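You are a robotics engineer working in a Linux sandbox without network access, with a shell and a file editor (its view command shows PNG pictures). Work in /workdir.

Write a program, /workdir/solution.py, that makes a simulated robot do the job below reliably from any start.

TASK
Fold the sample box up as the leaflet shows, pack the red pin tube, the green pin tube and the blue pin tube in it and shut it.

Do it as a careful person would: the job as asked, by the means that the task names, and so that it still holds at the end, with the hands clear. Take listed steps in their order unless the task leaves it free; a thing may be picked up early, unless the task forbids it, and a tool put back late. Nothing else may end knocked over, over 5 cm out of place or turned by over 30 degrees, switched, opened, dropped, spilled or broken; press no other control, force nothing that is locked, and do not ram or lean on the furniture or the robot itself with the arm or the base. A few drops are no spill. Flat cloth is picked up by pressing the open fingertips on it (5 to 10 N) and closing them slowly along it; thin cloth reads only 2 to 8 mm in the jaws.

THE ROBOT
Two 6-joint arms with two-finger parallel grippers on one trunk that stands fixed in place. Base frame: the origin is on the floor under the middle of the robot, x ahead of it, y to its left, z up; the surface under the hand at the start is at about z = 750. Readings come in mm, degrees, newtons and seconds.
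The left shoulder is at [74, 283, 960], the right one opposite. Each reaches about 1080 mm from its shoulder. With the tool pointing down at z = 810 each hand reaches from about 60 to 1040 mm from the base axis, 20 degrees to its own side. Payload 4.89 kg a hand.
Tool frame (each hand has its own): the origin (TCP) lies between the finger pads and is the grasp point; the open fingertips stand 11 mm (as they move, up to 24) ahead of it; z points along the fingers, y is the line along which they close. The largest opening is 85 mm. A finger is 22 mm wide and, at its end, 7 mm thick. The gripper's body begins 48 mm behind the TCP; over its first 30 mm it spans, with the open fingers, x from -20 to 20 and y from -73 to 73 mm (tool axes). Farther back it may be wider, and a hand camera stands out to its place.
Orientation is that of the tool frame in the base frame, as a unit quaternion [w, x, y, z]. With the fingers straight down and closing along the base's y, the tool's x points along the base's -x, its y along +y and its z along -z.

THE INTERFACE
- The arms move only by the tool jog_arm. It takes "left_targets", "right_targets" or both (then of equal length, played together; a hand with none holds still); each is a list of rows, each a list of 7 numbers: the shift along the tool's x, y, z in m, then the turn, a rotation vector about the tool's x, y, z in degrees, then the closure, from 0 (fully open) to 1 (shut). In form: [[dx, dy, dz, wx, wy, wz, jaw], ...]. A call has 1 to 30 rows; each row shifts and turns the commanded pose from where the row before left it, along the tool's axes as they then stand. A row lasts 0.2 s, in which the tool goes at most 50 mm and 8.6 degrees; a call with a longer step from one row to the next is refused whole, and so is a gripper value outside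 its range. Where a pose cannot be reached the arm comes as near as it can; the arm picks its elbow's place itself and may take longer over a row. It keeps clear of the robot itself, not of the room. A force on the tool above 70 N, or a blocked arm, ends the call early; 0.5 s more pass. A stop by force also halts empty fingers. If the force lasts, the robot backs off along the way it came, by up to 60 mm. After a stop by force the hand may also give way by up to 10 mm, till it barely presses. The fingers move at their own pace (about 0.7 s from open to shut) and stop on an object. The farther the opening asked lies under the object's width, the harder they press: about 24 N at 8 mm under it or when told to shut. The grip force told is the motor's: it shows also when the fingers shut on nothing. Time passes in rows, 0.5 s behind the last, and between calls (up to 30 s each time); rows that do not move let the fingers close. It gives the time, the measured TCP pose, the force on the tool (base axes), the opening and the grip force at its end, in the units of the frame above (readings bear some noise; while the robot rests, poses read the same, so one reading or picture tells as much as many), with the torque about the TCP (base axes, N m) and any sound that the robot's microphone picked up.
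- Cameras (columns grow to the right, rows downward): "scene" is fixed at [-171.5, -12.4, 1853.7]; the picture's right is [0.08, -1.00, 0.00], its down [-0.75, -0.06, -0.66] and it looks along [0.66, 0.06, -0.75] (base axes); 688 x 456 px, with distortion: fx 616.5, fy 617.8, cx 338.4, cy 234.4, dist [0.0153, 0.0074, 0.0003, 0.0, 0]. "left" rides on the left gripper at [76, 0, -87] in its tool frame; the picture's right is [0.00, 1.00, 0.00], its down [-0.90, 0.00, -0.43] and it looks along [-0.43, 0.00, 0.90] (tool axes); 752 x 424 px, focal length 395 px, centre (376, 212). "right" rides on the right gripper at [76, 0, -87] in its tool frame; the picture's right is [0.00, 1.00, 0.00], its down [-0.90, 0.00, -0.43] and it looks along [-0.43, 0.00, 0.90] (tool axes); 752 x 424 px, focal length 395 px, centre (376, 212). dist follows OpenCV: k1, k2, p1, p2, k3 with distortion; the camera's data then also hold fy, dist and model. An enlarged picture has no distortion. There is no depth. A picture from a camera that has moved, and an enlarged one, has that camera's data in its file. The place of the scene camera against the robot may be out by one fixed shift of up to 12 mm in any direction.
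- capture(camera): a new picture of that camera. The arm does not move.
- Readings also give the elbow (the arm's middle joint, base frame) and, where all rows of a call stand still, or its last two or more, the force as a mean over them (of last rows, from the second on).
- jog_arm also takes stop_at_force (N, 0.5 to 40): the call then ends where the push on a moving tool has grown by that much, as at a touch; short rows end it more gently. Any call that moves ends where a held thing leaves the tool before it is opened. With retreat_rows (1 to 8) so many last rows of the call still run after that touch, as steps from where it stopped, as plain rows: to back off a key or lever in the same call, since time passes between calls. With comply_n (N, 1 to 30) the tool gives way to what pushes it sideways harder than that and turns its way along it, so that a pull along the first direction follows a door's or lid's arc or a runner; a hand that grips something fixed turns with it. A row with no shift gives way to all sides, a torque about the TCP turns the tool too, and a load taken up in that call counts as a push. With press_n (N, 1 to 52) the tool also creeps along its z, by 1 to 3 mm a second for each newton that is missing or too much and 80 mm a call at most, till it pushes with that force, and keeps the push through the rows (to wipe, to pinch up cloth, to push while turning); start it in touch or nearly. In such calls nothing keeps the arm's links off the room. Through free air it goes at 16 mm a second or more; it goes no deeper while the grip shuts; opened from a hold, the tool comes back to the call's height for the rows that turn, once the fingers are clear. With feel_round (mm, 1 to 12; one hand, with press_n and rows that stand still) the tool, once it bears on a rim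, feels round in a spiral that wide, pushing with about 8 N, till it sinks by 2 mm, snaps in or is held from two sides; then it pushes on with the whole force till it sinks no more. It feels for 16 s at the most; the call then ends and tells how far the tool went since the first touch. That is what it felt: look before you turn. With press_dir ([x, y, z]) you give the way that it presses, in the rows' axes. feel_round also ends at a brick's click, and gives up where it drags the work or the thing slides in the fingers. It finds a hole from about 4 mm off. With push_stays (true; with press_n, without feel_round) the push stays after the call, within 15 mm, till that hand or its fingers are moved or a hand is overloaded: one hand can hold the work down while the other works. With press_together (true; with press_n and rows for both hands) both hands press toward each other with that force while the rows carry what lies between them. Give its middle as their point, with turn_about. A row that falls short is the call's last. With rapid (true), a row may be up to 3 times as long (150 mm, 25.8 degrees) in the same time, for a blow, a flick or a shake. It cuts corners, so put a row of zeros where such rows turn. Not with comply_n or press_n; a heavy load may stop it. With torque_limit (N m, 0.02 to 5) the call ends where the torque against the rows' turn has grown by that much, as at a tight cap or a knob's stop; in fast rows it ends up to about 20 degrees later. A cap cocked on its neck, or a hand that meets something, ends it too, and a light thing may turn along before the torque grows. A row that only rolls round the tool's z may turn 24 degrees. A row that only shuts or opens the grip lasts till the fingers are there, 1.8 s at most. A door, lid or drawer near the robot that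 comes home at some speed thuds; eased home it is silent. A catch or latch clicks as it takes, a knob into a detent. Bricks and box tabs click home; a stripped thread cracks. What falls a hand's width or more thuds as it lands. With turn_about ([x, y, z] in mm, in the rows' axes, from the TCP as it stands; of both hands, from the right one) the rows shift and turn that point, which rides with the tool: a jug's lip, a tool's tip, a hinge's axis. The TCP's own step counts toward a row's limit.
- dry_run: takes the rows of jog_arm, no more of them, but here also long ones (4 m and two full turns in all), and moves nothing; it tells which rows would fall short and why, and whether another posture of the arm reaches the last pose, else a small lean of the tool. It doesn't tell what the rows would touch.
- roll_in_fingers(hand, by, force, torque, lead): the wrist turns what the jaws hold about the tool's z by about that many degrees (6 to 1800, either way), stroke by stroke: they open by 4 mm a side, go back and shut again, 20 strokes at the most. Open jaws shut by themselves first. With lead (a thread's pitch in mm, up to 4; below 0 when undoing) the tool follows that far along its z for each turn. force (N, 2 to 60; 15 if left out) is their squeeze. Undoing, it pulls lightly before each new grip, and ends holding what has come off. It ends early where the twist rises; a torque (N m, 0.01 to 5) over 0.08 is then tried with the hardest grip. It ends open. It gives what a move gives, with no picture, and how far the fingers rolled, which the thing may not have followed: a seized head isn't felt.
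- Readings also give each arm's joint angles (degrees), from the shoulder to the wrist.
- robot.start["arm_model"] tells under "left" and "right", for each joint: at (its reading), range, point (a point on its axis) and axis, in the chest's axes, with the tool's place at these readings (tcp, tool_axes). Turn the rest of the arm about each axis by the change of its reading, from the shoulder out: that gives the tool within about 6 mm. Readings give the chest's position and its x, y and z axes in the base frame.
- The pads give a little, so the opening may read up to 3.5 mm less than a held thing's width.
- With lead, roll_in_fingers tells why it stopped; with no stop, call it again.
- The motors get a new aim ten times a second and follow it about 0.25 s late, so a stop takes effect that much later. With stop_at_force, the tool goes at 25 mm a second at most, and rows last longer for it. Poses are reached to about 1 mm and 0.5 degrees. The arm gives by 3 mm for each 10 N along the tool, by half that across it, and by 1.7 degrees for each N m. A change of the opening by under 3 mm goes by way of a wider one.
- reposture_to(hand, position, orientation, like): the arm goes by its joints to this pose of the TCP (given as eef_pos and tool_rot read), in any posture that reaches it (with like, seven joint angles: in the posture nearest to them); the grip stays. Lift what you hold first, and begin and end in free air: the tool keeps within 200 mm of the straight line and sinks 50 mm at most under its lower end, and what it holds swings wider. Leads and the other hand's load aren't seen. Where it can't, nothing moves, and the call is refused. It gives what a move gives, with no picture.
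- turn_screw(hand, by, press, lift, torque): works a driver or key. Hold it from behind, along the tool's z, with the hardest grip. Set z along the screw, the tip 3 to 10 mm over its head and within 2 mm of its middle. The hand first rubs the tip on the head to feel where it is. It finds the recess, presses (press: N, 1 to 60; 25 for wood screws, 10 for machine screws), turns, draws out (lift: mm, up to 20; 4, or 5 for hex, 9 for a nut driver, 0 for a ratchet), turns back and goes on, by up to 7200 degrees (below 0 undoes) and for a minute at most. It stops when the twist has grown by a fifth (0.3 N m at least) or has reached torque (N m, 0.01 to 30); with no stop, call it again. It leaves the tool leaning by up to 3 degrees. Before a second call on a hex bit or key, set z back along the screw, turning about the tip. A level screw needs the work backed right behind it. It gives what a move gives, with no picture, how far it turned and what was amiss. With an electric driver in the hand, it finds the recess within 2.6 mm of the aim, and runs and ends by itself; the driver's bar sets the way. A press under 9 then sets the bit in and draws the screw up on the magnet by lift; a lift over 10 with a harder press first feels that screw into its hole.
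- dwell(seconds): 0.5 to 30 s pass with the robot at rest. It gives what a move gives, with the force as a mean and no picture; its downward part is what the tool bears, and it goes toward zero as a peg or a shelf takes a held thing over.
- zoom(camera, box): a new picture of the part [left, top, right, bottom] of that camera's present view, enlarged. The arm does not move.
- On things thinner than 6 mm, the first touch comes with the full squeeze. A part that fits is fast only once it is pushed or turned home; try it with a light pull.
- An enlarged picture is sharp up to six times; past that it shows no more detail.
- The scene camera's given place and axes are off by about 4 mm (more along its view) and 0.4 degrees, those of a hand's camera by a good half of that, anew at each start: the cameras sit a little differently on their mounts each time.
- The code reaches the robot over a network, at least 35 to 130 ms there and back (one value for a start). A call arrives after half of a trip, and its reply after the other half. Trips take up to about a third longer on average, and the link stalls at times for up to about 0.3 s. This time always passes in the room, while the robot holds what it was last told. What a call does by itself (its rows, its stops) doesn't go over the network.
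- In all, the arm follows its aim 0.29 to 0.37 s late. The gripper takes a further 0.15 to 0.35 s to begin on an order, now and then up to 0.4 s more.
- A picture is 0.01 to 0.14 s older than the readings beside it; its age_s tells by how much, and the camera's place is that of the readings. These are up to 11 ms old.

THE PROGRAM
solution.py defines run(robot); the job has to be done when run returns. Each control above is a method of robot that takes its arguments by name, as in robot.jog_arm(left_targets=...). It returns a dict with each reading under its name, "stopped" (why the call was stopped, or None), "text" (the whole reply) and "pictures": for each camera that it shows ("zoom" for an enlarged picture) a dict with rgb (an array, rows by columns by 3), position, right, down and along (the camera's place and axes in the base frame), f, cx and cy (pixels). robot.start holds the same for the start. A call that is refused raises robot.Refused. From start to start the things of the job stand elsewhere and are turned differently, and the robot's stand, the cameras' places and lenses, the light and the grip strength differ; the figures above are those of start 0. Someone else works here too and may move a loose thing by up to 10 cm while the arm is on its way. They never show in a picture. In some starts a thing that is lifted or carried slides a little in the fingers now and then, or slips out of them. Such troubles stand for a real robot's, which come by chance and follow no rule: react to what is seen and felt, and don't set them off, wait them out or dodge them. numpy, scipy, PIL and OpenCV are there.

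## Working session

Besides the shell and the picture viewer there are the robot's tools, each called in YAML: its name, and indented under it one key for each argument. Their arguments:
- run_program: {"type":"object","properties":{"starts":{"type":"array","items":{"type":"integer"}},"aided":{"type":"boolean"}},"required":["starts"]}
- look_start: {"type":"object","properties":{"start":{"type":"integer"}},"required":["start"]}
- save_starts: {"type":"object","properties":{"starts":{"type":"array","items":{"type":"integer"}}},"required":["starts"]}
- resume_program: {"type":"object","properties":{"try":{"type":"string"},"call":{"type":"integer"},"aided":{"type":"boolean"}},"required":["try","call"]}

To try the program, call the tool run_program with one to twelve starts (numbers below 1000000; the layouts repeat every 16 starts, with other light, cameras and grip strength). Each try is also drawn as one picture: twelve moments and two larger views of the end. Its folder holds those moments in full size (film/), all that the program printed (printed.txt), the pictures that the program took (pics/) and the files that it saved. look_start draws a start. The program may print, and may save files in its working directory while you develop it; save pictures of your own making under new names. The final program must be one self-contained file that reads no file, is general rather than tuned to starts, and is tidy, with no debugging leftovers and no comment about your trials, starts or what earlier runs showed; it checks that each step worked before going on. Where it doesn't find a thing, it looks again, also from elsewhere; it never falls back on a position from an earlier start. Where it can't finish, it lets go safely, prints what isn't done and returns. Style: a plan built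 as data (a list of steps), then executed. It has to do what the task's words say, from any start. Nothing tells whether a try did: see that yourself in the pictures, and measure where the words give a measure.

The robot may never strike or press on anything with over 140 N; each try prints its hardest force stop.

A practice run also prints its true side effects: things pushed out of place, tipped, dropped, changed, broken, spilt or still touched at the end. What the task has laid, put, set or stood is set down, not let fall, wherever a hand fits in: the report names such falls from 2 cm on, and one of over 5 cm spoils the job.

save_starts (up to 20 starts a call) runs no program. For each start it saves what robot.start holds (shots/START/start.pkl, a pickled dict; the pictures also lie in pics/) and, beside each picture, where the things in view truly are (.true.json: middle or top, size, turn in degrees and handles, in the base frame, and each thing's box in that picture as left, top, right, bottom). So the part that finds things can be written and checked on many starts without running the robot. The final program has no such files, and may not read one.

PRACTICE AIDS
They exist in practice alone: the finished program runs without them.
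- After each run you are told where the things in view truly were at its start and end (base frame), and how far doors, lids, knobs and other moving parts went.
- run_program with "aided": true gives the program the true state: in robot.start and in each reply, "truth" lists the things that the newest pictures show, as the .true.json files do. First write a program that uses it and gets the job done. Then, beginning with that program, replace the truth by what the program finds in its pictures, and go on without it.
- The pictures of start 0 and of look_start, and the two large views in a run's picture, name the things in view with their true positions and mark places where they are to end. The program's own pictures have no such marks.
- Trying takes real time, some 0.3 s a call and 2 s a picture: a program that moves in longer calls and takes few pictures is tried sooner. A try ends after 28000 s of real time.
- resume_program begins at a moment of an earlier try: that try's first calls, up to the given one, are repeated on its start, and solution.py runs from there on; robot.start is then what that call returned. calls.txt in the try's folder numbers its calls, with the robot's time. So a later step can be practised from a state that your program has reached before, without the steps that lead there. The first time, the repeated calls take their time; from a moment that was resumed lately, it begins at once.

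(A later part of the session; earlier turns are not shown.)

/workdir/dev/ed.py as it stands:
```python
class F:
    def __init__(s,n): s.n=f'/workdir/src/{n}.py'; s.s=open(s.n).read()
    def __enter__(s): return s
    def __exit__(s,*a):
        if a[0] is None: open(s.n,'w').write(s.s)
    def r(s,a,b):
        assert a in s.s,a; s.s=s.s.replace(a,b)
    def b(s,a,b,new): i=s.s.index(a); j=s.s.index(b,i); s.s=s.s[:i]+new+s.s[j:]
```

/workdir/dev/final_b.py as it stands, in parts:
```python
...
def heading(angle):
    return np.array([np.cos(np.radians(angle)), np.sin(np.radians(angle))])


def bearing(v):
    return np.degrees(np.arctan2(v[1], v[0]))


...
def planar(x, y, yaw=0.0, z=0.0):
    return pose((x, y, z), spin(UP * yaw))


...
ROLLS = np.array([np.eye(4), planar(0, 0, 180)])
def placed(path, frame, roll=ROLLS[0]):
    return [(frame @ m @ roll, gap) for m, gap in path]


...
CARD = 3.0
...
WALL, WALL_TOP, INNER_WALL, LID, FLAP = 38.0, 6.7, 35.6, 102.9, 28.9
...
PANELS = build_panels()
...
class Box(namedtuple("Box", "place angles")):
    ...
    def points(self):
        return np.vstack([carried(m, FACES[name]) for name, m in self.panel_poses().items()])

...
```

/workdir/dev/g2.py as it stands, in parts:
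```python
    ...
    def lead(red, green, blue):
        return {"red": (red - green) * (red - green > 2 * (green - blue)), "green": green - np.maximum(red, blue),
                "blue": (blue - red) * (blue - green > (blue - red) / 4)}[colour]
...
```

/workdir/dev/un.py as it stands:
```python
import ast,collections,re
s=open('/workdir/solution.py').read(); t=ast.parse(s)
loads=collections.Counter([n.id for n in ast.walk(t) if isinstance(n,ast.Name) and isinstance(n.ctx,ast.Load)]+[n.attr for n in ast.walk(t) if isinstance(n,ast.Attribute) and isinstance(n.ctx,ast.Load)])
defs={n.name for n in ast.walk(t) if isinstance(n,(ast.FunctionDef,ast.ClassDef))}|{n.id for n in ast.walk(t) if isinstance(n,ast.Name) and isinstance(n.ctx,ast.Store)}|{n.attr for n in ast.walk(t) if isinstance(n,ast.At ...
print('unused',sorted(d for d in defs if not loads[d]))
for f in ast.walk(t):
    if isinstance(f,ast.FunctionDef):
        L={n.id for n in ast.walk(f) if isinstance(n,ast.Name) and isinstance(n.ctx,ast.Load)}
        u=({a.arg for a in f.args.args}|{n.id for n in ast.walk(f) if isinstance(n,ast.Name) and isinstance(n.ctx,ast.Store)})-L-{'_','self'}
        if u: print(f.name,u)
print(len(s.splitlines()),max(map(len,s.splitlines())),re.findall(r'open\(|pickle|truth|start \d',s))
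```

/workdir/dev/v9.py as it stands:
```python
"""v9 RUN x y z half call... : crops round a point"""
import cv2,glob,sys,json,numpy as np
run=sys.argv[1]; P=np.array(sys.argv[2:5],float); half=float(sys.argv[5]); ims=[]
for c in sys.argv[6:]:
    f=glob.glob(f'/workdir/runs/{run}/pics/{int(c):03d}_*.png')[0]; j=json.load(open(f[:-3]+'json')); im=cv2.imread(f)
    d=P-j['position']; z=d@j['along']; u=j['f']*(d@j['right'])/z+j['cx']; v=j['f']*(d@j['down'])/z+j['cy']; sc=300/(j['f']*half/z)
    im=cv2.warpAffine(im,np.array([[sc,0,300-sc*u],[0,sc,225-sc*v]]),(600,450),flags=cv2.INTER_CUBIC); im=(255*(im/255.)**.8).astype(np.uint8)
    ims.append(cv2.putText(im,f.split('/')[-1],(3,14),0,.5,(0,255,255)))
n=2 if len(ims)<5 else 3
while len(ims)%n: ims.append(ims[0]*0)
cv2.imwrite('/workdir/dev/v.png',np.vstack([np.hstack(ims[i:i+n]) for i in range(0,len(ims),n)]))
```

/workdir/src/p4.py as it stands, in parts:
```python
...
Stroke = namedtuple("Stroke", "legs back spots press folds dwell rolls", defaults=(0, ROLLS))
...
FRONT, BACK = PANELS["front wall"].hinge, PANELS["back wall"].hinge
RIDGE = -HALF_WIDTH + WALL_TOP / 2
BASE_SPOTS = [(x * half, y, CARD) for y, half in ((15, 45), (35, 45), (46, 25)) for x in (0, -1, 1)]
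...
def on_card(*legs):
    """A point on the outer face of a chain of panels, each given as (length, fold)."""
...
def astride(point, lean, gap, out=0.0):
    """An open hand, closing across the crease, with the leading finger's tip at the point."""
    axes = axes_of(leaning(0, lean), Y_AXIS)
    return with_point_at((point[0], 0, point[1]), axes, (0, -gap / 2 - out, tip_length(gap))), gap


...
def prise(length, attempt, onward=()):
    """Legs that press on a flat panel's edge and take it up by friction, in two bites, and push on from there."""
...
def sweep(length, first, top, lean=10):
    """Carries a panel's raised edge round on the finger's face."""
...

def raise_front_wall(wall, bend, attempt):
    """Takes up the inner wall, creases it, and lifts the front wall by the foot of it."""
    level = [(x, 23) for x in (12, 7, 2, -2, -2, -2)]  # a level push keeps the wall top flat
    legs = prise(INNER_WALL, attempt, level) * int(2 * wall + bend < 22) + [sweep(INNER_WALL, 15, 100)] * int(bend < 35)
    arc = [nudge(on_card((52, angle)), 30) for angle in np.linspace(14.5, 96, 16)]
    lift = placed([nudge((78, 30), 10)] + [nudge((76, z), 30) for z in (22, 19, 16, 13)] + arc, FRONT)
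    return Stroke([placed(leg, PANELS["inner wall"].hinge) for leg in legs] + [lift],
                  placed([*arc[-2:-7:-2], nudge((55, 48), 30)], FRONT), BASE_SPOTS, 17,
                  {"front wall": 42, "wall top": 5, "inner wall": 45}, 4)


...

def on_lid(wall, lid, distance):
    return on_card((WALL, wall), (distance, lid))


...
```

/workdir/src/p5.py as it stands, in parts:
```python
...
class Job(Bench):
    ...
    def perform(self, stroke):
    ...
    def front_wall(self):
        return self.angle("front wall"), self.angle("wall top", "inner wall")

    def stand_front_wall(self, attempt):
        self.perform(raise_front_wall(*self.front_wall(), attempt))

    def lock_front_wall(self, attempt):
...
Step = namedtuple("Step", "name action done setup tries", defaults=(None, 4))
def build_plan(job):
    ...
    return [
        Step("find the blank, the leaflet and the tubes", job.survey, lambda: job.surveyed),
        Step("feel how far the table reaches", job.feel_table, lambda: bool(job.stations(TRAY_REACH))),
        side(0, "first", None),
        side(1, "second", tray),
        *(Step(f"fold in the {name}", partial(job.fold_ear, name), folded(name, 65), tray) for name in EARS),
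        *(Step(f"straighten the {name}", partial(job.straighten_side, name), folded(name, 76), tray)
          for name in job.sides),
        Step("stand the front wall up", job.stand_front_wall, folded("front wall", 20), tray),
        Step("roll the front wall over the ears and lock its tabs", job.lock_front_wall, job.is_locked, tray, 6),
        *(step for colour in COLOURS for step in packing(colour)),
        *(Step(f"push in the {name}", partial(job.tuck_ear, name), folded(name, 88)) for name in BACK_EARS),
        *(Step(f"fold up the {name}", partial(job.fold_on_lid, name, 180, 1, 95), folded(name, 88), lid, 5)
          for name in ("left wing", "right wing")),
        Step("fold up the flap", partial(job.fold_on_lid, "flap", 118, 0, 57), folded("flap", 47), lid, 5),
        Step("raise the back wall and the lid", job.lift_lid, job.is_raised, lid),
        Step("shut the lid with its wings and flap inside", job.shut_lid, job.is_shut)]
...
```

resume_program:
  try: "066_start1012"
  call: 428
  aided: true

```text
start 1012: the program ran to its end; ended at 1010 s after 72 calls; force stops 0; side effects: none; picture: runs/067_start1012/film.png
truly, at the start (base frame, mm): sample box middle [830.0, 74.0, 751.0], turned 42.0 degrees; red pin tube middle [544.0, -13.0, 760.0], turned -76.0 degrees; sample box inside top [829.0, 75.0, 753.0], turned 42.0 degrees; green pin tube middle [695.0, -208.0, 760.0], turned 88.0 degrees; blue pin tube middle [659.0, -96.0, 760.0], turned -127.0 degrees; sample box lid flap middle [688.0, 232.0, 751.0], turned to 0.0 degrees (shut 90.0, open 0.0); sample box lid middle [732.0, 182.0, 751.0], turned to -0.0 degrees (shut 90.0, open 0.0); sample box left lid wing middle [652.0, 113.0, 751.0], turned to 0.0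 degrees (shut 90.0, open 0.0); sample box right lid wing middle [809.0, 255.0, 751.0], turned to 0.0 degrees (shut 90.0, open 0.0); sample box back wall middle [779.0, 130.0, 751.0], turned to -0.0 degrees (shut 90.0, open 0.0); sample box left back ear middle [694.0, 52.0, 751.0], turned to 0.0 degrees (shut 90.0, open 0.0); sample box right back ear middle [866.0, 206.0, 751.0], turned to 0.0 degrees (shut 90.0, open 0.0); sample box left side middle [744.0, -4.0, 751.0], turned to 0.0 degrees (shut 90.0, open 0.0); sample box left front ear middle [795.0, -61.0, 751.0], turned to 0.0 degrees (shut 90.0, open 0.0); sample box right side middle [916.0, 151.0, 751.0], turned to 0.0 degrees (shut 90.0, open 0.0); sample box front wall middle [881.0, 17.0, 751.0], turned to -0.0 degrees (shut 90.0, open 0.0)
truly, at the end (base frame, mm): sample box middle [689.0, 132.0, 751.0], turned -46.0 degrees; red pin tube middle [508.0, -35.0, 760.0], turned -45.0 degrees; sample box inside top [690.0, 134.0, 753.0], turned -46.0 degrees; green pin tube middle [695.0, -208.0, 760.0], turned 88.0 degrees; blue pin tube middle [575.0, -170.0, 760.0], turned -45.0 degrees; sample box left side middle [621.0, 203.0, 771.0], turned to 86.5 degrees (shut 90.0, open 0.0); sample box left back ear middle [674.0, 223.0, 772.0], turned to 93.0 degrees (shut 90.0, open 0.0); sample box left front ear middle [596.0, 146.0, 772.0], turned to 80.6 degrees (shut 90.0, open 0.0); sample box left lid wing middle [723.0, 312.0, 752.0], turned to -0.0 degrees (shut 90.0, open 0.0)
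truly, parts that move: sample box lid flap turns from 90 (shut) to 0 (open) degrees: 0 at the start, 0 to 0 on the way, -0 at the end; sample box lid turns from 90 (shut) to 0 (open) degrees: -0 at the start, -0.1 to -0 on the way, -0.1 at the end; sample box left lid wing turns from 90 (shut) to 0 (open) degrees: 0 at the start, 0 to 0 on the way, -0 at the end; sample box right lid wing turns from 90 (shut) to 0 (open) degrees: 0 at the start, 0 to 0.1 on the way, 0 at the end; sample box back wall turns from 90 (shut) to 0 (open) degrees: -0 at the start, -0 to 0.3 on the way, 0.1 at the end; sample box left back ear turns from 90 (shut) to 0 (open) degrees: 0 at the start, -24.7 to 167.6 on the way, 93 at the end; sample box right back ear turns from 90 (shut) to 0 (open) degrees: 0 at the start, -14.5 to 167.1 on the way, 92.5 at the end; sample box left side turns from 90 (shut) to 0 (open) degrees: 0 at the start, 0 to 144.7 on the way, 86.5 at the end
```

```bash
cd /workdir/dev; ./l '067*'; ls ../runs/067*/pics | grep zoom.png | tr '\n' ' '
```

```text
## 360 stand the front wall up
 look 368 t919 [688.9 131.7 -46 ] FW8 WT8 IW43 RS86 RFE84 RBE93 LS86 LFE80 LBE92 cpu6.7 err [0.9 -0.3 -0 ] WT3(+5) IW48(-5)
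 cast 50 right [0 15 4] lean 20 15
 peek 382 FW7 WT3 IW48 RS84 RFE83 RBE92 LS86 LFE81 LBE93 [-0.9 1.3 0 ] [[-8.0, 1.0, 33.0], [-0.0, 0.0, 0.0]] [0.2, 84.5]
 peek 391 4/21 FW7 WT3 IW48 RS84 RFE83 RBE92 LS86 LFE81 LBE93 [0.1 0.3 0 ] [[-6.0, 2.0, 33.0], [0.0, 0.0, 0.0]] [0.2, 0.3]
 peek 393 8/21 FW12 WT4 IW53 RS84 RFE83 RBE92 LS86 LFE81 LBE93 [0.1 0.3 0 ] [[-6.0, 1.0, 32.0], [-1.0, -0.0, -0.0]] [0.2, 0.3]
 peek 395 12/21 FW22 WT8 IW69 RS84 RFE83 RBE92 LS86 LFE81 LBE93 [0.1 0.3 0 ] [[-5.0, 2.0, 32.0], [-2.0, -1.0, -1.0]] [0.2, 0.3]
 peek 397 16/21 FW22 WT11 IW89 RS84 RFE83 RBE92 LS86 LFE81 LBE93 [0.1 0.3 0 ] [[-5.0, 1.0, 33.0], [-1.0, -2.0, 0.0]] [0.2, 0.3]
 peek 399 20/21 FW16 WT12 IW102 RS84 RFE83 RBE92 LS86 LFE81 LBE93 [0.1 0.3 0 ] [[-5.0, 2.0, 31.0], [-1.0, -1.0, 0.0]] [0.2, 0.3]
 peek 401 24/21 FW9 WT4 IW58 RS84 RFE83 RBE92 LS86 LFE81 LBE93 [0.1 0.3 0 ] [[-6.0, 1.0, 32.0], [-0.0, 0.0, -1.0]] [0.2, 0.3]
 peek 404 FW7 WT3 IW49 RS84 RFE83 RBE92 LS86 LFE81 LBE93 [0.2 0.6 0 ] [[-4.0, 3.0, 32.0], [0.0, 1.0, 0.0]] [0.2, 0.3]
 look 423 t991 [689.9 131.9 -46 ] FW8 WT8 IW43 RS86 RFE84 RBE93 LS86 LFE80 LBE92 cpu6.6 err [0.9 -0.1 -0 ] WT3(+5) IW49(-6)
501_zoom.png 510_zoom.png 512_zoom.png 514_zoom.png 516_zoom.png 518_zoom.png 520_zoom.png 523_zoom.png 
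```

```bash
cd /workdir/dev; python3 v9.py 067_start1012 640 85 775 120 510 512 514 516 518 520
```

```text
(no output)
```

View /workdir/dev/v.png

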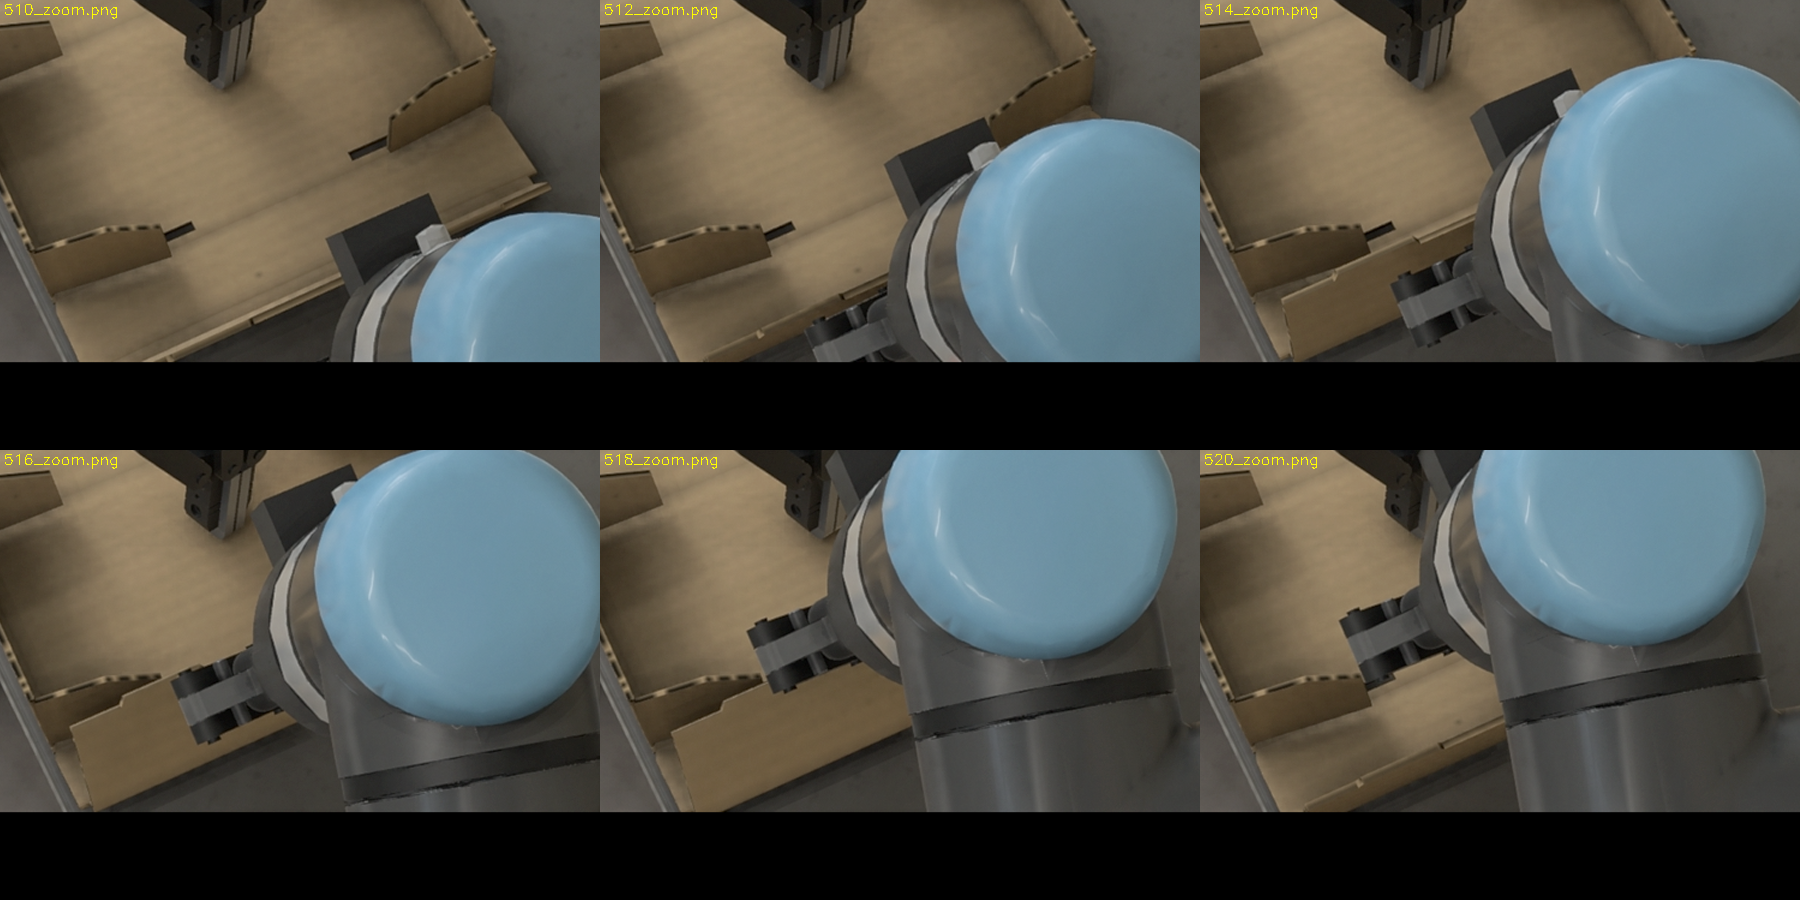

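```bash
cd /workdir/dev; cp -r ../src /tmp/src_066; cat > /tmp/e.py <<'EOF'
exec(open('ed.py').read())
s=open('/workdir/src/p4.py').read()
a=s.index('def raise_front_wall'); b=s.index('def on_lid')
s=s[:a]+'''def crease_inner_wall(wall, bend, attempt):
    """Folds up the inner wall while the front wall stays down."""
    level = [(x, 23) for x in (12, 7, 2, -2, -2, -2)]  # a level push keeps the wall top flat
    flat, hinge = 2 * wall + bend < 22, PANELS["inner wall"].hinge
    legs = prise(INNER_WALL, attempt, level) * int(flat) + [sweep(INNER_WALL, 15, 104 if flat else 104 + 8 * attempt)]
    return Stroke([placed(leg, hinge) for leg in legs], placed(sweep(INNER_WALL, 25, 100)[-2::-1], hinge), BASE_SPOTS,
                  17, {"front wall": 3, "wall top": 5, "inner wall": 40}, 2)


def spanning(lead, rear):
    """An open hand with a fingertip at each of two points."""
    return astride(lead, -bearing(rear - lead), np.linalg.norm(rear - lead))


def backing(rear, gap, lean):
    """An open hand with the rear finger's tip at the point."""
    return spanning(rear + gap * heading(180 - lean), rear)


def scoop(points):
    """The rear finger of a wide open hand follows the points, leaning as far as the table lets it."""
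    return [backing(point, 68, np.interp(point[1], (10, 22), (42, 60))) for point in points]


def raise_front_wall():
    """Wedges a finger in under the creased inner wall and stands the front wall up on it."""
    arc = [on_card((30, angle)) for angle in range(15, 88, 6)]
    path, back = scoop([(86, 5), (60, 5), (40, 5), *arc]), scoop([*arc[:2:-2], (55, arc[3][1])])
    return Stroke([placed(path, OFF_CENTRE)], placed(back, OFF_CENTRE), BASE_SPOTS, 16,
                  {"front wall": 44, "wall top": 5, "inner wall": 40}, 4, ROLLS[:1])


def roll_front_wall(wall, bend):
    """The rear finger stands the creased wall up and backs it while the other rolls the inner wall down."""
    if bend < 68:  # the leading finger lifts the wall by its inner wall
        arc = [np.array([75, 37])] + [on_card(leg) for leg in np.linspace((52, 45), (60, 102), 12)]
        path = [astride(lead, np.interp(lead[1], (37, 58), (33, 60)), 40) for lead in arc]
    else:  # the inner wall is hooked over already, and the leading finger passes above it
        arc = [on_card((26, angle)) for angle in np.linspace(max(wall - 8, 25), 87, 10)]
        path = scoop([(62, arc[0][1]), *arc]) + [backing(arc[-1], gap, 60) for gap in (68, 62, 56, 50, 45, 40, 40)]
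    leads = [(-18, 60), (-21, 56), (-23, 52), (-24, 48), *np.linspace((-24, 44), (-20, 11), 12)]
    path += [spanning(np.array(lead), np.array([1.5, np.interp(lead[1], (11, 60), (11, 27))])) for lead in leads]
    rear = np.array([1.5, 11])
    path += [backing(rear, gap, 0) for gap in (21, 21, 21, 18, 15, 12)] + [astride((-WALL_TOP / 2, 12), 0, 0)] * 9
    back = [backing(rear + (0, 3), gap, 0) for gap in (12, 12, 20, 30, 40, 50, 50, 50)]
    return Stroke([placed(path, OFF_CENTRE)], placed(back, OFF_CENTRE), BASE_SPOTS, 16,
                  {"front wall": 90, "wall top": 90, "inner wall": 90}, rolls=ROLLS[:1])


'''+s[b:]
s=s.replace('''RIDGE = -HALF''','''OFF_CENTRE = FRONT @ planar(0, 25)  # leaves room for a second hand on the front wall
RIDGE = -HALF''')
open('/workdir/src/p4.py','w').write(s)
with F('p5') as f:
    f.r('''    def stand_front_wall(self, attempt):
        self.perform(raise_front_wall(*self.front_wall(), attempt))
''','''    def fold_inner_wall(self, attempt):
        self.perform(crease_inner_wall(*self.front_wall(), attempt))

    def stand_front_wall(self, attempt):
        self.perform(raise_front_wall())
''')
    f.r('''        Step("stand the front wall up",''','''        Step("fold up the inner wall", job.fold_inner_wall, lambda: sum(job.front_wall()) >= 36, tray),
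        Step("stand the front wall up",''')
EOF
python3 /tmp/e.py; cat fake.py | head -70; ./mk "resume=066_start1012:stand the" "as=fold up the inner wall" stop=pack peek=stand
```

```text
import sys,pickle,glob,os,time,json
exec(''.join(open(f'/workdir/src/p{i}.py').read() for i in range(1,6)))
from lay import layout
np.set_printoptions(precision=0, suppress=True, linewidth=200)
LF=pickle.load(open('leaflets.pkl','rb')) if os.path.exists('leaflets.pkl') else {}
class Fake:
    class Refused(Exception): pass
    def __init__(s):
        s.m={'left':pose((685,349,1077),axes_of(-UP,-X_AXIS)),'right':pose((556,-219,1037),axes_of(-UP,-X_AXIS))}; s.g=dict(left=85,right=85); s.t=0; s.n=0; s.worst=[99,99]
    def reading(s):
        r=dict(text='',stopped=None); s.n+=1
        for h in SIGN:
            q=Rotation.from_matrix(s.m[h][:3,:3]).as_quat(); r.update({h+'_eef_pos':s.m[h][:3,3].copy(),h+'_tool_rot':[q[3],*q[:3]],h+'_finger_gap':s.g[h],h+'_force':[0,0,30]})
        return r
    def dry_run(s,**k): return dict(text='')
    def dwell(s,seconds): s.t+=seconds; return s.reading()
    def jog_arm(s,left_targets=None,right_targets=None,**kw):
        T={h:t for h,t in (('left',left_targets),('right',right_targets)) if t}
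        for i in range(len(left_targets or right_targets)):
            for h,t in T.items():
                r=np.array(t[i]); assert np.linalg.norm(r[:3])<=.05 and np.linalg.norm(r[3:6])<=8.6
                s.m[h]=s.m[h]@pose(r[:3]*1000,spin(r[3:6])); s.m[h][2,3]=max(s.m[h][2,3],773 if kw.get('stop_at_force')==5 else 0); s.g[h]=85*(1-r[6])
            if i%2==0:
                P=[posture(h,s.m[h],s.g[h]) for h in SIGN]; s.worst=np.minimum(s.worst,[min(p.margin for p in P),clearance(P[0].spheres,P[1].spheres)])
            s.t+=.2
        s.t+=.6; return s.reading()
_J=Job
refine_box=lambda p,b:(b,1)
find_tube=lambda p,c,z:(job.tubes[c],0)
class Job(_J):
    def look(s): s.picture=lambda h,m=0:None; s.locate=lambda p:True; s.spot_tubes=lambda p:None; return super().look()
    def confirm(s,*a): return s.box
    def touches(s,p): super().touches(p); LOG.append('T%d'%seen_from(s.leaflet.frame,p)[0]); return True
    def ridge_pose(s,h): m=super().ridge_pose(h); LOG.append('ridge%d/%d'%(seen_from(s.box.frame,m[:3,3])[0],s.freedom(h,[(m,0)]))); return m
    def picture(s,h): pass
    def holds_tube(s,h): return True
    def is_locked(s): return sum(s.front_wall())>250
    def survey(s,n):
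        s.surveyed=True; s.overview(0); b=T['sample box']; s.box=FLAT.at((*b['centre'][:2],b['yaw']))
        s.tubes={c:planar(*T[c+' pin tube']['centre'][:2],T[c+' pin tube']['yaw']+180,TABLE) if c+' pin tube' in T else planar(450,-200,0,TABLE) for c in COLOURS}
        s.leaflet=Leaflet.__new__(Leaflet); s.leaflet.__dict__=LF[S]
        foot = [(x * s.leaflet.half, -s.leaflet.DEPTH / 2, 0) for x in (-1, 1)]
        s.table = np.vstack([foot, seen_from(s.leaflet.frame, s.things())])[:, :2]
    def inspect(s,h,c): return s.tubes[c]
    def revisit(s,c): s.packed[c]=planar(0,LANES[c][2],z=CARD)
    def cast(s,st):
        c=super().cast(st); LOG.append(f"{c.worker and c.worker[0].upper()}{c.score:.0f}"); return c
    def drag(s,h,g,b,*a): LOG.append(f'drag {h[0]} {b[-1].place}'); super().drag(h,g,b,*a)
    def pick(s,c,*a): r=super().pick(c,*a); LOG.append('p'+r[0][0]); return r
for S in (map(int,sys.argv[1:]) if sys.argv[1:] else sorted(LF)):
    if S not in LF: continue
    T=layout(S); r=Fake(); job=Job(r); LOG=[]; t0=time.time()
    for st in build_plan(job):
        r.worst=[99,99]; ok=carry_out(job,st)
        if min(r.worst)<0: LOG.append(f'<<{st.name} {r.worst}>>')
        if not ok: LOG.append('FAILED '+st.name); break
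    print(S,' '.join(LOG),f'| t{r.t:.0f} n{r.n} cpu{time.time()-t0:.0f}')
066_start1012 call 359 fold up the inner wall
```

resume_program:
  try: "066_start1012"
  call: 359
  aided: true

```text
start 1012: the program ran to its end; ended at 1080 s after 163 calls; force stops 0; side effects: none; picture: runs/068_start1012/film.png
truly, at the start (base frame, mm): sample box middle [830.0, 74.0, 751.0], turned 42.0 degrees; red pin tube middle [544.0, -13.0, 760.0], turned -76.0 degrees; sample box inside top [829.0, 75.0, 753.0], turned 42.0 degrees; green pin tube middle [695.0, -208.0, 760.0], turned 88.0 degrees; blue pin tube middle [659.0, -96.0, 760.0], turned -127.0 degrees; sample box lid flap middle [688.0, 232.0, 751.0], turned to 0.0 degrees (shut 90.0, open 0.0); sample box lid middle [732.0, 182.0, 751.0], turned to -0.0 degrees (shut 90.0, open 0.0); sample box left lid wing middle [652.0, 113.0, 751.0], turned to 0.0 degrees (shut 90.0, open 0.0); sample box right lid wing middle [809.0, 255.0, 751.0], turned to 0.0 degrees (shut 90.0, open 0.0); sample box back wall middle [779.0, 130.0, 751.0], turned to -0.0 degrees (shut 90.0, open 0.0); sample box left back ear middle [694.0, 52.0, 751.0], turned to 0.0 degrees (shut 90.0, open 0.0); sample box right back ear middle [866.0, 206.0, 751.0], turned to 0.0 degrees (shut 90.0, open 0.0); sample box left side middle [744.0, -4.0, 751.0], turned to 0.0 degrees (shut 90.0, open 0.0); sample box left front ear middle [795.0, -61.0, 751.0], turned to 0.0 degrees (shut 90.0, open 0.0); sample box right side middle [916.0, 151.0, 751.0], turned to 0.0 degrees (shut 90.0, open 0.0); sample box front wall middle [881.0, 17.0, 751.0], turned to -0.0 degrees (shut 90.0, open 0.0)
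truly, at the end (base frame, mm): sample box middle [694.0, 135.0, 752.0], turned -46.0 degrees; red pin tube middle [508.0, -35.0, 760.0], turned -45.0 degrees; sample box inside top [695.0, 137.0, 753.0], turned -46.0 degrees; green pin tube middle [695.0, -208.0, 760.0], turned 88.0 degrees; blue pin tube middle [575.0, -170.0, 760.0], turned -45.0 degrees; sample box wall top middle [656.0, 98.0, 790.0], turned to 84.5 degrees (shut 90.0, open 0.0); sample box right front ear middle [707.0, 46.0, 771.0], turned to 89.5 degrees (shut 90.0, open 0.0); sample box left back ear middle [679.0, 226.0, 771.0], turned to 92.9 degrees (shut 90.0, open 0.0); sample box left side middle [626.0, 205.0, 771.0], turned to 88.7 degrees (shut 90.0, open 0.0); sample box front wall middle [654.0, 96.0, 771.0], turned to 89.2 degrees (shut 90.0, open 0.0); sample box inner wall middle [659.0, 101.0, 772.0], turned to 94.4 degrees (shut 90.0, open 0.0); sample box right side middle [762.0, 66.0, 771.0], turned to 88.7 degrees (shut 90.0, open 0.0); sample box left lid wing middle [727.0, 315.0, 752.0], turned to -0.0 degrees (shut 90.0, open 0.0); sample box left front ear middle [605.0, 151.0, 771.0], turned to 89.5 degrees (shut 90.0, open 0.0); sample box right back ear middle [784.0, 118.0, 771.0], turned to 92.4 degrees (shut 90.0, open 0.0); sample box back wall middle [748.0, 189.0, 752.0], turned to 0.1 degrees (shut 90.0, open 0.0)
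truly, parts that move: sample box lid flap turns from 90 (shut) to 0 (open) degrees: 0 at the start, 0 to 0 on the way, -0 at the end; sample box lid turns from 90 (shut) to 0 (open) degrees: -0 at the start, -0.2 to -0 on the way, -0.1 at the end; sample box left lid wing turns from 90 (shut) to 0 (open) degrees: 0 at the start, 0 to 0 on the way, -0 at the end; sample box right lid wing turns from 90 (shut) to 0 (open) degrees: 0 at the start, 0 to 0.1 on the way, 0 at the end; sample box back wall turns from 90 (shut) to 0 (open) degrees: -0 at the start, -0 to 10.2 on the way, 0.1 at the end; sample box left back ear turns from 90 (shut) to 0 (open) degrees: 0 at the start, -24.7 to 167.6 on the way, 92.9 at the end; sample box right back ear turns from 90 (shut) to 0 (open) degrees: 0 at the start, -14.5 to 167.1 on the way, 92.4 at the end; sample box left side turns from 90 (shut) to 0 (open) degrees: 0 at the start, 0 to 144.7 on the way, 88.7 at the end
```

```bash
cd /workdir/dev; ./l '068*'
```

```text
## 360 fold up the inner wall
 cast 50 right [-0 15 4] lean 40 15
 look 390 t837 [688.5 133.6 -46 ] FW-3 WT36 IW12 RS86 RFE84 RBE93 LS86 LFE80 LBE92 cpu9.1 err [0.5 -0.4 0 ] WT5(+32) IW40(-28)
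## 390 stand the front wall up
 cast 50 right [0 46 4] lean 40 15
 peek 398 RS84 RFE83 RBE93 LS86 LFE81 LBE93 [-0.5 0.4 -0 ] [[-9.0, 3.0, 34.0], [-1.0, -1.0, -0.0]] [0.0, 84.2]
 peek 406 2/16 WT4 IW40 RS84 RFE83 RBE92 LS86 LFE81 LBE93 [0.5 0.4 -0 ] [[-6.0, 2.0, 32.0], [-1.0, 0.0, 1.0]] [0.0, 68.4]
 peek 408 4/16 FW12 WT5 IW41 BW2 RS84 RFE83 RBE92 LS86 LFE81 LBE93 [1.5 0.4 -0 ] [[-4.0, 4.0, 32.0], [-6.0, -6.0, -2.0]] [0.0, 71.4]
 peek 410 6/16 FW15 WT5 IW40 BW3 RS84 RFE83 RBE92 LS86 LFE81 LBE93 [1.5 0.4 -0 ] [[-3.0, 6.0, 32.0], [-4.0, -5.0, -2.0]] [0.0, 70.4]
 peek 412 8/16 FW20 WT5 IW40 BW4 RS84 RFE83 RBE92 LS86 LFE81 LBE93 [2.5 0.4 -0 ] [[-3.0, 4.0, 34.0], [-3.0, -4.0, -3.0]] [0.0, 69.8]
 peek 414 10/16 FW23 WT5 IW40 BW5 RS84 RFE83 RBE92 LS86 LFE81 LBE93 [2.5 0.4 -0 ] [[-3.0, 5.0, 32.0], [-3.0, -4.0, -3.0]] [0.0, 70.4]
 peek 416 12/16 FW25 WT5 IW40 BW6 RS84 RFE83 RBE92 LS86 LFE81 LBE93 [2.5 0.4 -0 ] [[-1.0, 6.0, 34.0], [-4.0, -5.0, -3.0]] [0.0, 70.8]
 peek 418 14/16 FW25 WT4 IW40 BW8 RS84 RFE83 RBE92 LS86 LFE81 LBE93 [2.5 1.4 -0 ] [[-2.0, 6.0, 37.0], [-6.0, -5.0, -4.0]] [0.0, 71.0]
 peek 420 16/16 FW24 WT4 IW40 BW10 RS84 RFE83 RBE92 LS86 LFE81 LBE93 [3.5 1.4 -0 ] [[-2.0, 6.0, 37.0], [-7.0, -7.0, -4.0]] [0.0, 71.0]
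 peek 423 FW10 WT4 IW40 RS84 RFE83 RBE92 LS86 LFE81 LBE93 [0.3 -0.3 -0 ] [[-1.0, 3.0, 32.0], [-0.0, 0.0, -0.0]] [0.0, 68.4]
 look 436 t914 [690.8 133.4 -45.7] FW8 WT30 IW16 RS86 RFE84 RBE93 LS86 LFE80 LBE92 cpu7.7 err [0.8 -0.6 0.3] WT4(+25) IW40(-24)
 cast 50 right [0 46 4] lean 40 15
 peek 443 FW9 WT4 RS84 RFE83 RBE92 LS86 LFE81 LBE93 [-0.8 0.6 -0.3] [[-8.0, 2.0, 31.0], [0.0, 1.0, 0.0]] [0.0, 84.1]
 peek 451 2/16 FW9 WT4 IW40 RS84 RFE83 RBE92 LS86 LFE81 LBE93 [0.2 0.6 -0.3] [[-7.0, 1.0, 32.0], [-0.0, -1.0, 0.0]] [0.0, 68.0]
 peek 453 4/16 FW22 WT4 IW40 RS84 RFE83 RBE92 LS86 LFE81 LBE93 [0.2 0.6 -0.3] [[-4.0, 1.0, 32.0], [-3.0, -4.0, -1.0]] [0.0, 69.2]
 peek 455 6/16 FW25 WT4 IW40 RS84 RFE83 RBE92 LS86 LFE81 LBE93 [1.2 0.6 -0.3] [[-5.0, 1.0, 32.0], [-1.0, -3.0, -2.0]] [0.0, 68.7]
 peek 457 8/16 FW28 WT4 IW40 BW2 RS84 RFE83 RBE92 LS86 LFE81 LBE93 [1.2 0.6 -0.3] [[-5.0, 3.0, 32.0], [-4.0, -3.0, -2.0]] [0.0, 69.1]
 peek 459 10/16 FW33 WT4 IW40 BW2 RS84 RFE83 RBE92 LS86 LFE81 LBE93 [1.2 0.6 -0.3] [[-3.0, 3.0, 31.0], [-4.0, -6.0, -2.0]] [0.0, 70.1]
 peek 461 12/16 FW46 WT4 IW40 BW2 RS84 RFE83 RBE92 LS85 LFE82 LBE93 [1.2 0.6 -0.3] [[-4.0, 3.0, 31.0], [-3.0, -6.0, -3.0]] [0.0, 69.7]
 peek 463 14/16 FW61 WT4 IW40 RS84 RFE84 RBE92 LS84 LFE84 LBE93 [1.2 0.6 -0.3] [[-3.0, 3.0, 31.0], [-2.0, -5.0, -2.0]] [0.0, 69.1]
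 peek 465 16/16 FW76 WT4 IW40 RS83 RFE87 RBE92 LS83 LFE87 LBE93 [1.2 0.6 -0.3] [[-3.0, 2.0, 31.0], [-2.0, -5.0, -2.0]] [0.0, 69.1]
 peek 468 FW42 WT4 IW40 RS83 RFE83 RBE92 LS83 LFE81 LBE93 [0.8 0.2 -0.3] [[-3.0, 3.0, 31.0], [0.0, 0.0, -1.0]] [0.0, 68.1]
 look 479 t986 [692.3 134 -45.7] FW39 WT20 IW27 RS86 RFE84 RBE93 LS86 LFE80 LBE92 cpu6.8 err [1.3 -1 0.3] WT4(+16) IW40(-12)
## 479 roll the front wall over the ears and lock its tabs
 cast 35 right [-25 46 6] lean 120 40
 ! 492 stopped in row 27 (right hand): the held thing left the tool; the commanded pose is now the measured one [[-2.0, -1.3, 4.0], [0.4, -0.2, 5.2]]
 ! 493 stopped in row 5 (right hand): the held thing left the tool; the commanded pose is now the measured one [[-3.2, -2.1, 4.8], [2.2, 0.4, 3.0]]
 ridge 496 opening 9.2 [-76 -53 49] 20
 > 502 heard: click, click
 look 522 t1079 [694.9 134.8 -45.6] FW92 WT80 IW96 RS86 RFE84 RBE93 LS86 LFE80 LBE92 cpu8.4 err [0.9 -0.2 0.4] WT84(-5) RFE90(-6) LFE90(-10)
```

```bash
cd /workdir/dev; cat > /tmp/e.py <<'EOF'
exec(open('ed.py').read())
with F('p4') as f:
    f.r('''    arc = [on_card((30, angle)) for angle in range(15, 88, 6)]
    path, back = scoop([(86, 5), (60, 5), (40, 5), *arc]), scoop([*arc[:2:-2], (55, arc[3][1])])
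    return Stroke([placed(path, OFF_CENTRE)], placed(back, OFF_CENTRE), BASE_SPOTS, 16,
''','''    arc = [on_card((WALL, angle)) for angle in range(12, 91, 6)]
    path, back = scoop([(86, 5), (60, 5), (44, 5), *arc]), scoop([*arc[:2:-2], (60, arc[3][1])])
    spots = [(x, y, CARD) for x in (0, -25, -45) for y in (-10, 5)]  # pinned farther back, the tray would tip up
    return Stroke([placed(path, OFF_CENTRE)], placed(back, OFF_CENTRE), spots, 16,
''')
EOF
python3 /tmp/e.py; ./mk "resume=066_start1012:stand the" "as=fold up the inner wall" stop=pack peek=stand; python3 fake.py 2 4
```

```text
066_start1012 call 359 fold up the inner wall
2 T-294 T154 T-459 L50 R50 L50 pr drag l [696. 103. -15.] L35 R40 L42 R18 L30 L50 R43 R50 R46 R30 ridge-88/21 pr pr pr drag l [698. -32.   0.] L46 L39 L42 L36 L42 <<shut the lid with its wings and flap inside [28. -3.]>> | t1128 n385 cpu21
4 T-312 T103 T-452 R50 None-inf pr R50 pr drag l [686. 134. -46.] R50 R45 L42 L16 L35 L50 R50 R50 R47 R32 ridge-88/21 pr pr pl drag l [613. -49. -46.] L46 R46 L42 L36 L42 <<shut the lid with its wings and flap inside [49. -3.]>> | t1139 n382 cpu23
```

resume_program:
  try: "066_start1012"
  call: 359
  aided: true

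```text
start 1012: the program ran to its end; ended at 1002 s after 119 calls; force stops 0; side effects: none; picture: runs/069_start1012/film.png
truly, at the start (base frame, mm): sample box middle [830.0, 74.0, 751.0], turned 42.0 degrees; red pin tube middle [544.0, -13.0, 760.0], turned -76.0 degrees; sample box inside top [829.0, 75.0, 753.0], turned 42.0 degrees; green pin tube middle [695.0, -208.0, 760.0], turned 88.0 degrees; blue pin tube middle [659.0, -96.0, 760.0], turned -127.0 degrees; sample box lid flap middle [688.0, 232.0, 751.0], turned to 0.0 degrees (shut 90.0, open 0.0); sample box lid middle [732.0, 182.0, 751.0], turned to -0.0 degrees (shut 90.0, open 0.0); sample box left lid wing middle [652.0, 113.0, 751.0], turned to 0.0 degrees (shut 90.0, open 0.0); sample box right lid wing middle [809.0, 255.0, 751.0], turned to 0.0 degrees (shut 90.0, open 0.0); sample box back wall middle [779.0, 130.0, 751.0], turned to -0.0 degrees (shut 90.0, open 0.0); sample box left back ear middle [694.0, 52.0, 751.0], turned to 0.0 degrees (shut 90.0, open 0.0); sample box right back ear middle [866.0, 206.0, 751.0], turned to 0.0 degrees (shut 90.0, open 0.0); sample box left side middle [744.0, -4.0, 751.0], turned to 0.0 degrees (shut 90.0, open 0.0); sample box left front ear middle [795.0, -61.0, 751.0], turned to 0.0 degrees (shut 90.0, open 0.0); sample box right side middle [916.0, 151.0, 751.0], turned to 0.0 degrees (shut 90.0, open 0.0); sample box front wall middle [881.0, 17.0, 751.0], turned to -0.0 degrees (shut 90.0, open 0.0)
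truly, at the end (base frame, mm): sample box middle [692.0, 135.0, 751.0], turned -45.0 degrees; red pin tube middle [508.0, -35.0, 760.0], turned -45.0 degrees; sample box inside top [693.0, 136.0, 753.0], turned -45.0 degrees; green pin tube middle [695.0, -208.0, 760.0], turned 88.0 degrees; blue pin tube middle [575.0, -170.0, 760.0], turned -45.0 degrees; sample box wall top middle [654.0, 97.0, 790.0], turned to 87.7 degrees (shut 90.0, open 0.0); sample box right front ear middle [706.0, 45.0, 771.0], turned to 89.5 degrees (shut 90.0, open 0.0); sample box left back ear middle [676.0, 225.0, 771.0], turned to 93.0 degrees (shut 90.0, open 0.0); sample box front wall middle [652.0, 95.0, 771.0], turned to 89.2 degrees (shut 90.0, open 0.0); sample box left side middle [624.0, 204.0, 771.0], turned to 88.9 degrees (shut 90.0, open 0.0); sample box inner wall middle [657.0, 100.0, 771.0], turned to 91.2 degrees (shut 90.0, open 0.0); sample box right side middle [760.0, 66.0, 771.0], turned to 88.9 degrees (shut 90.0, open 0.0); sample box left lid wing middle [724.0, 315.0, 752.0], turned to -0.0 degrees (shut 90.0, open 0.0); sample box left front ear middle [603.0, 150.0, 771.0], turned to 89.5 degrees (shut 90.0, open 0.0); sample box right back ear middle [782.0, 118.0, 771.0], turned to 92.5 degrees (shut 90.0, open 0.0); sample box back wall middle [746.0, 188.0, 752.0], turned to 0.0 degrees (shut 90.0, open 0.0)
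truly, parts that move: sample box lid flap turns from 90 (shut) to 0 (open) degrees: 0 at the start, 0 to 0 on the way, 0 at the end; sample box lid turns from 90 (shut) to 0 (open) degrees: -0 at the start, -0.1 to -0 on the way, -0 at the end; sample box left lid wing turns from 90 (shut) to 0 (open) degrees: 0 at the start, 0 to 0 on the way, -0 at the end; sample box right lid wing turns from 90 (shut) to 0 (open) degrees: 0 at the start, 0 to 0 on the way, 0 at the end; sample box back wall turns from 90 (shut) to 0 (open) degrees: -0 at the start, -0 to 0.4 on the way, 0 at the end; sample box left back ear turns from 90 (shut) to 0 (open) degrees: 0 at the start, 0 to 93.1 on the way, 93 at the end; sample box right back ear turns from 90 (shut) to 0 (open) degrees: 0 at the start, 0 to 92.6 on the way, 92.5 at the end; sample box left side turns from 90 (shut) to 0 (open) degrees: 0 at the start, 0 to 88.9 on the way, 88.9 at the end
```

```bash
cd /workdir/dev; ./l '069*'
```

```text
## 360 fold up the inner wall
 cast 50 right [-0 15 4] lean 40 15
 look 390 t838 [688.4 133.5 -45.9] WT12 IW38 RS86 RFE84 RBE93 LS86 LFE80 LBE92 cpu7.5 err [0.4 -0.5 0.1] WT4(+8) IW45(-7)
## 390 stand the front wall up
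 cast 45 right [-45 -10 4] lean 100 15
 peek 398 WT4 IW45 RS84 RFE83 RBE93 LS86 LFE81 LBE93 [-0.4 0.5 -0.1] [[-8.0, 1.0, 34.0], [0.0, -1.0, -1.0]] [0.0, 84.1]
 peek 406 2/17 WT4 IW45 RS84 RFE83 RBE92 LS86 LFE81 LBE93 [-0.4 0.5 -0.1] [[-6.0, 1.0, 33.0], [0.0, 0.0, 0.0]] [0.0, 68.1]
 peek 408 4/17 FW10 WT4 IW45 RS84 RFE83 RBE92 LS86 LFE81 LBE93 [1.6 1.5 -0.1] [[-4.0, 1.0, 32.0], [-3.0, -4.0, -2.0]] [0.0, 69.7]
 peek 410 6/17 FW18 WT4 IW45 RS84 RFE83 RBE92 LS86 LFE81 LBE93 [1.6 1.5 0.9] [[-4.0, 2.0, 31.0], [-5.0, -5.0, -2.0]] [0.0, 69.9]
 peek 412 8/17 FW30 WT4 IW45 RS84 RFE83 RBE92 LS86 LFE81 LBE93 [1.6 1.5 0.9] [[-3.0, 2.0, 31.0], [-4.0, -3.0, -2.0]] [0.0, 69.1]
 peek 414 10/17 FW41 WT4 IW45 RS84 RFE83 RBE92 LS86 LFE81 LBE93 [1.6 1.5 0.9] [[-3.0, 2.0, 31.0], [-3.0, -3.0, -2.0]] [0.0, 69.1]
 peek 416 12/17 FW51 WT4 IW45 RS84 RFE83 RBE92 LS84 LFE82 LBE93 [1.6 1.5 0.9] [[-3.0, 2.0, 32.0], [-3.0, -3.0, 0.0]] [0.0, 69.1]
 peek 418 14/17 FW63 WT4 IW45 RS84 RFE84 RBE92 LS84 LFE84 LBE93 [1.6 1.5 0.9] [[-2.0, 3.0, 32.0], [-3.0, -4.0, 1.0]] [0.0, 69.0]
 peek 420 16/17 FW75 WT4 IW45 RS83 RFE87 RBE92 LS83 LFE87 LBE93 [1.6 1.5 0.9] [[-3.0, 2.0, 31.0], [-4.0, -2.0, 1.0]] [0.0, 69.0]
 peek 422 18/17 FW80 WT3 IW45 RS83 RFE88 RBE92 LS83 LFE88 LBE93 [1.6 1.5 0.9] [[-2.0, 2.0, 32.0], [-4.0, -4.0, 1.0]] [0.0, 69.3]
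 peek 425 FW45 WT2 IW45 RS83 RFE83 RBE92 LS83 LFE81 LBE93 [0.1 1.1 0.9] [[-3.0, 2.0, 31.0], [0.0, -0.0, -0.0]] [0.0, 67.9]
 look 436 t908 [690.1 134.3 -45.3] FW47 WT-9 IW54 RS86 RFE84 RBE93 LS86 LFE80 LBE92 cpu7.3 err [0.1 -0.7 -0.3] WT2(-12) IW45(+9)
## 436 roll the front wall over the ears and lock its tabs
 cast 35 right [-25 46 6] lean 120 40
 ridge 452 opening 9.1 [-76 -53 49] 21
 > 458 heard: click, click
 look 478 t1002 [692.9 134.2 -45.4] FW92 WT70 IW104 RS86 RFE84 RBE93 LS86 LFE80 LBE92 cpu7.3 err [0.9 -0.8 -0.4] WT88(-18) IW91(+13) RFE90(-6) LFE90(-10)
```

```bash
cd /workdir/dev; cat fk; ./mk final; python3 un.py; ./mk
```

```text
cd /workdir/dev; (python3 fake.py 0 1 2 3 4 5 6 7 > /tmp/f1 2>&1 &  python3 fake.py 8 9 10 11 12 13 14 15 > /tmp/f2 2>&1; wait); cat /tmp/f1 /tmp/f2 | sed -E 's/<<shut the lid with its wings and flap inside \[[0-9]+\. -3\.\]>>//; s/\.//g' | cut -c1-330
unused ['_']
feel_table {'attempt'}
stand_front_wall {'attempt'}
bring {'attempt'}
pack {'attempt'}
1743 120 []
```

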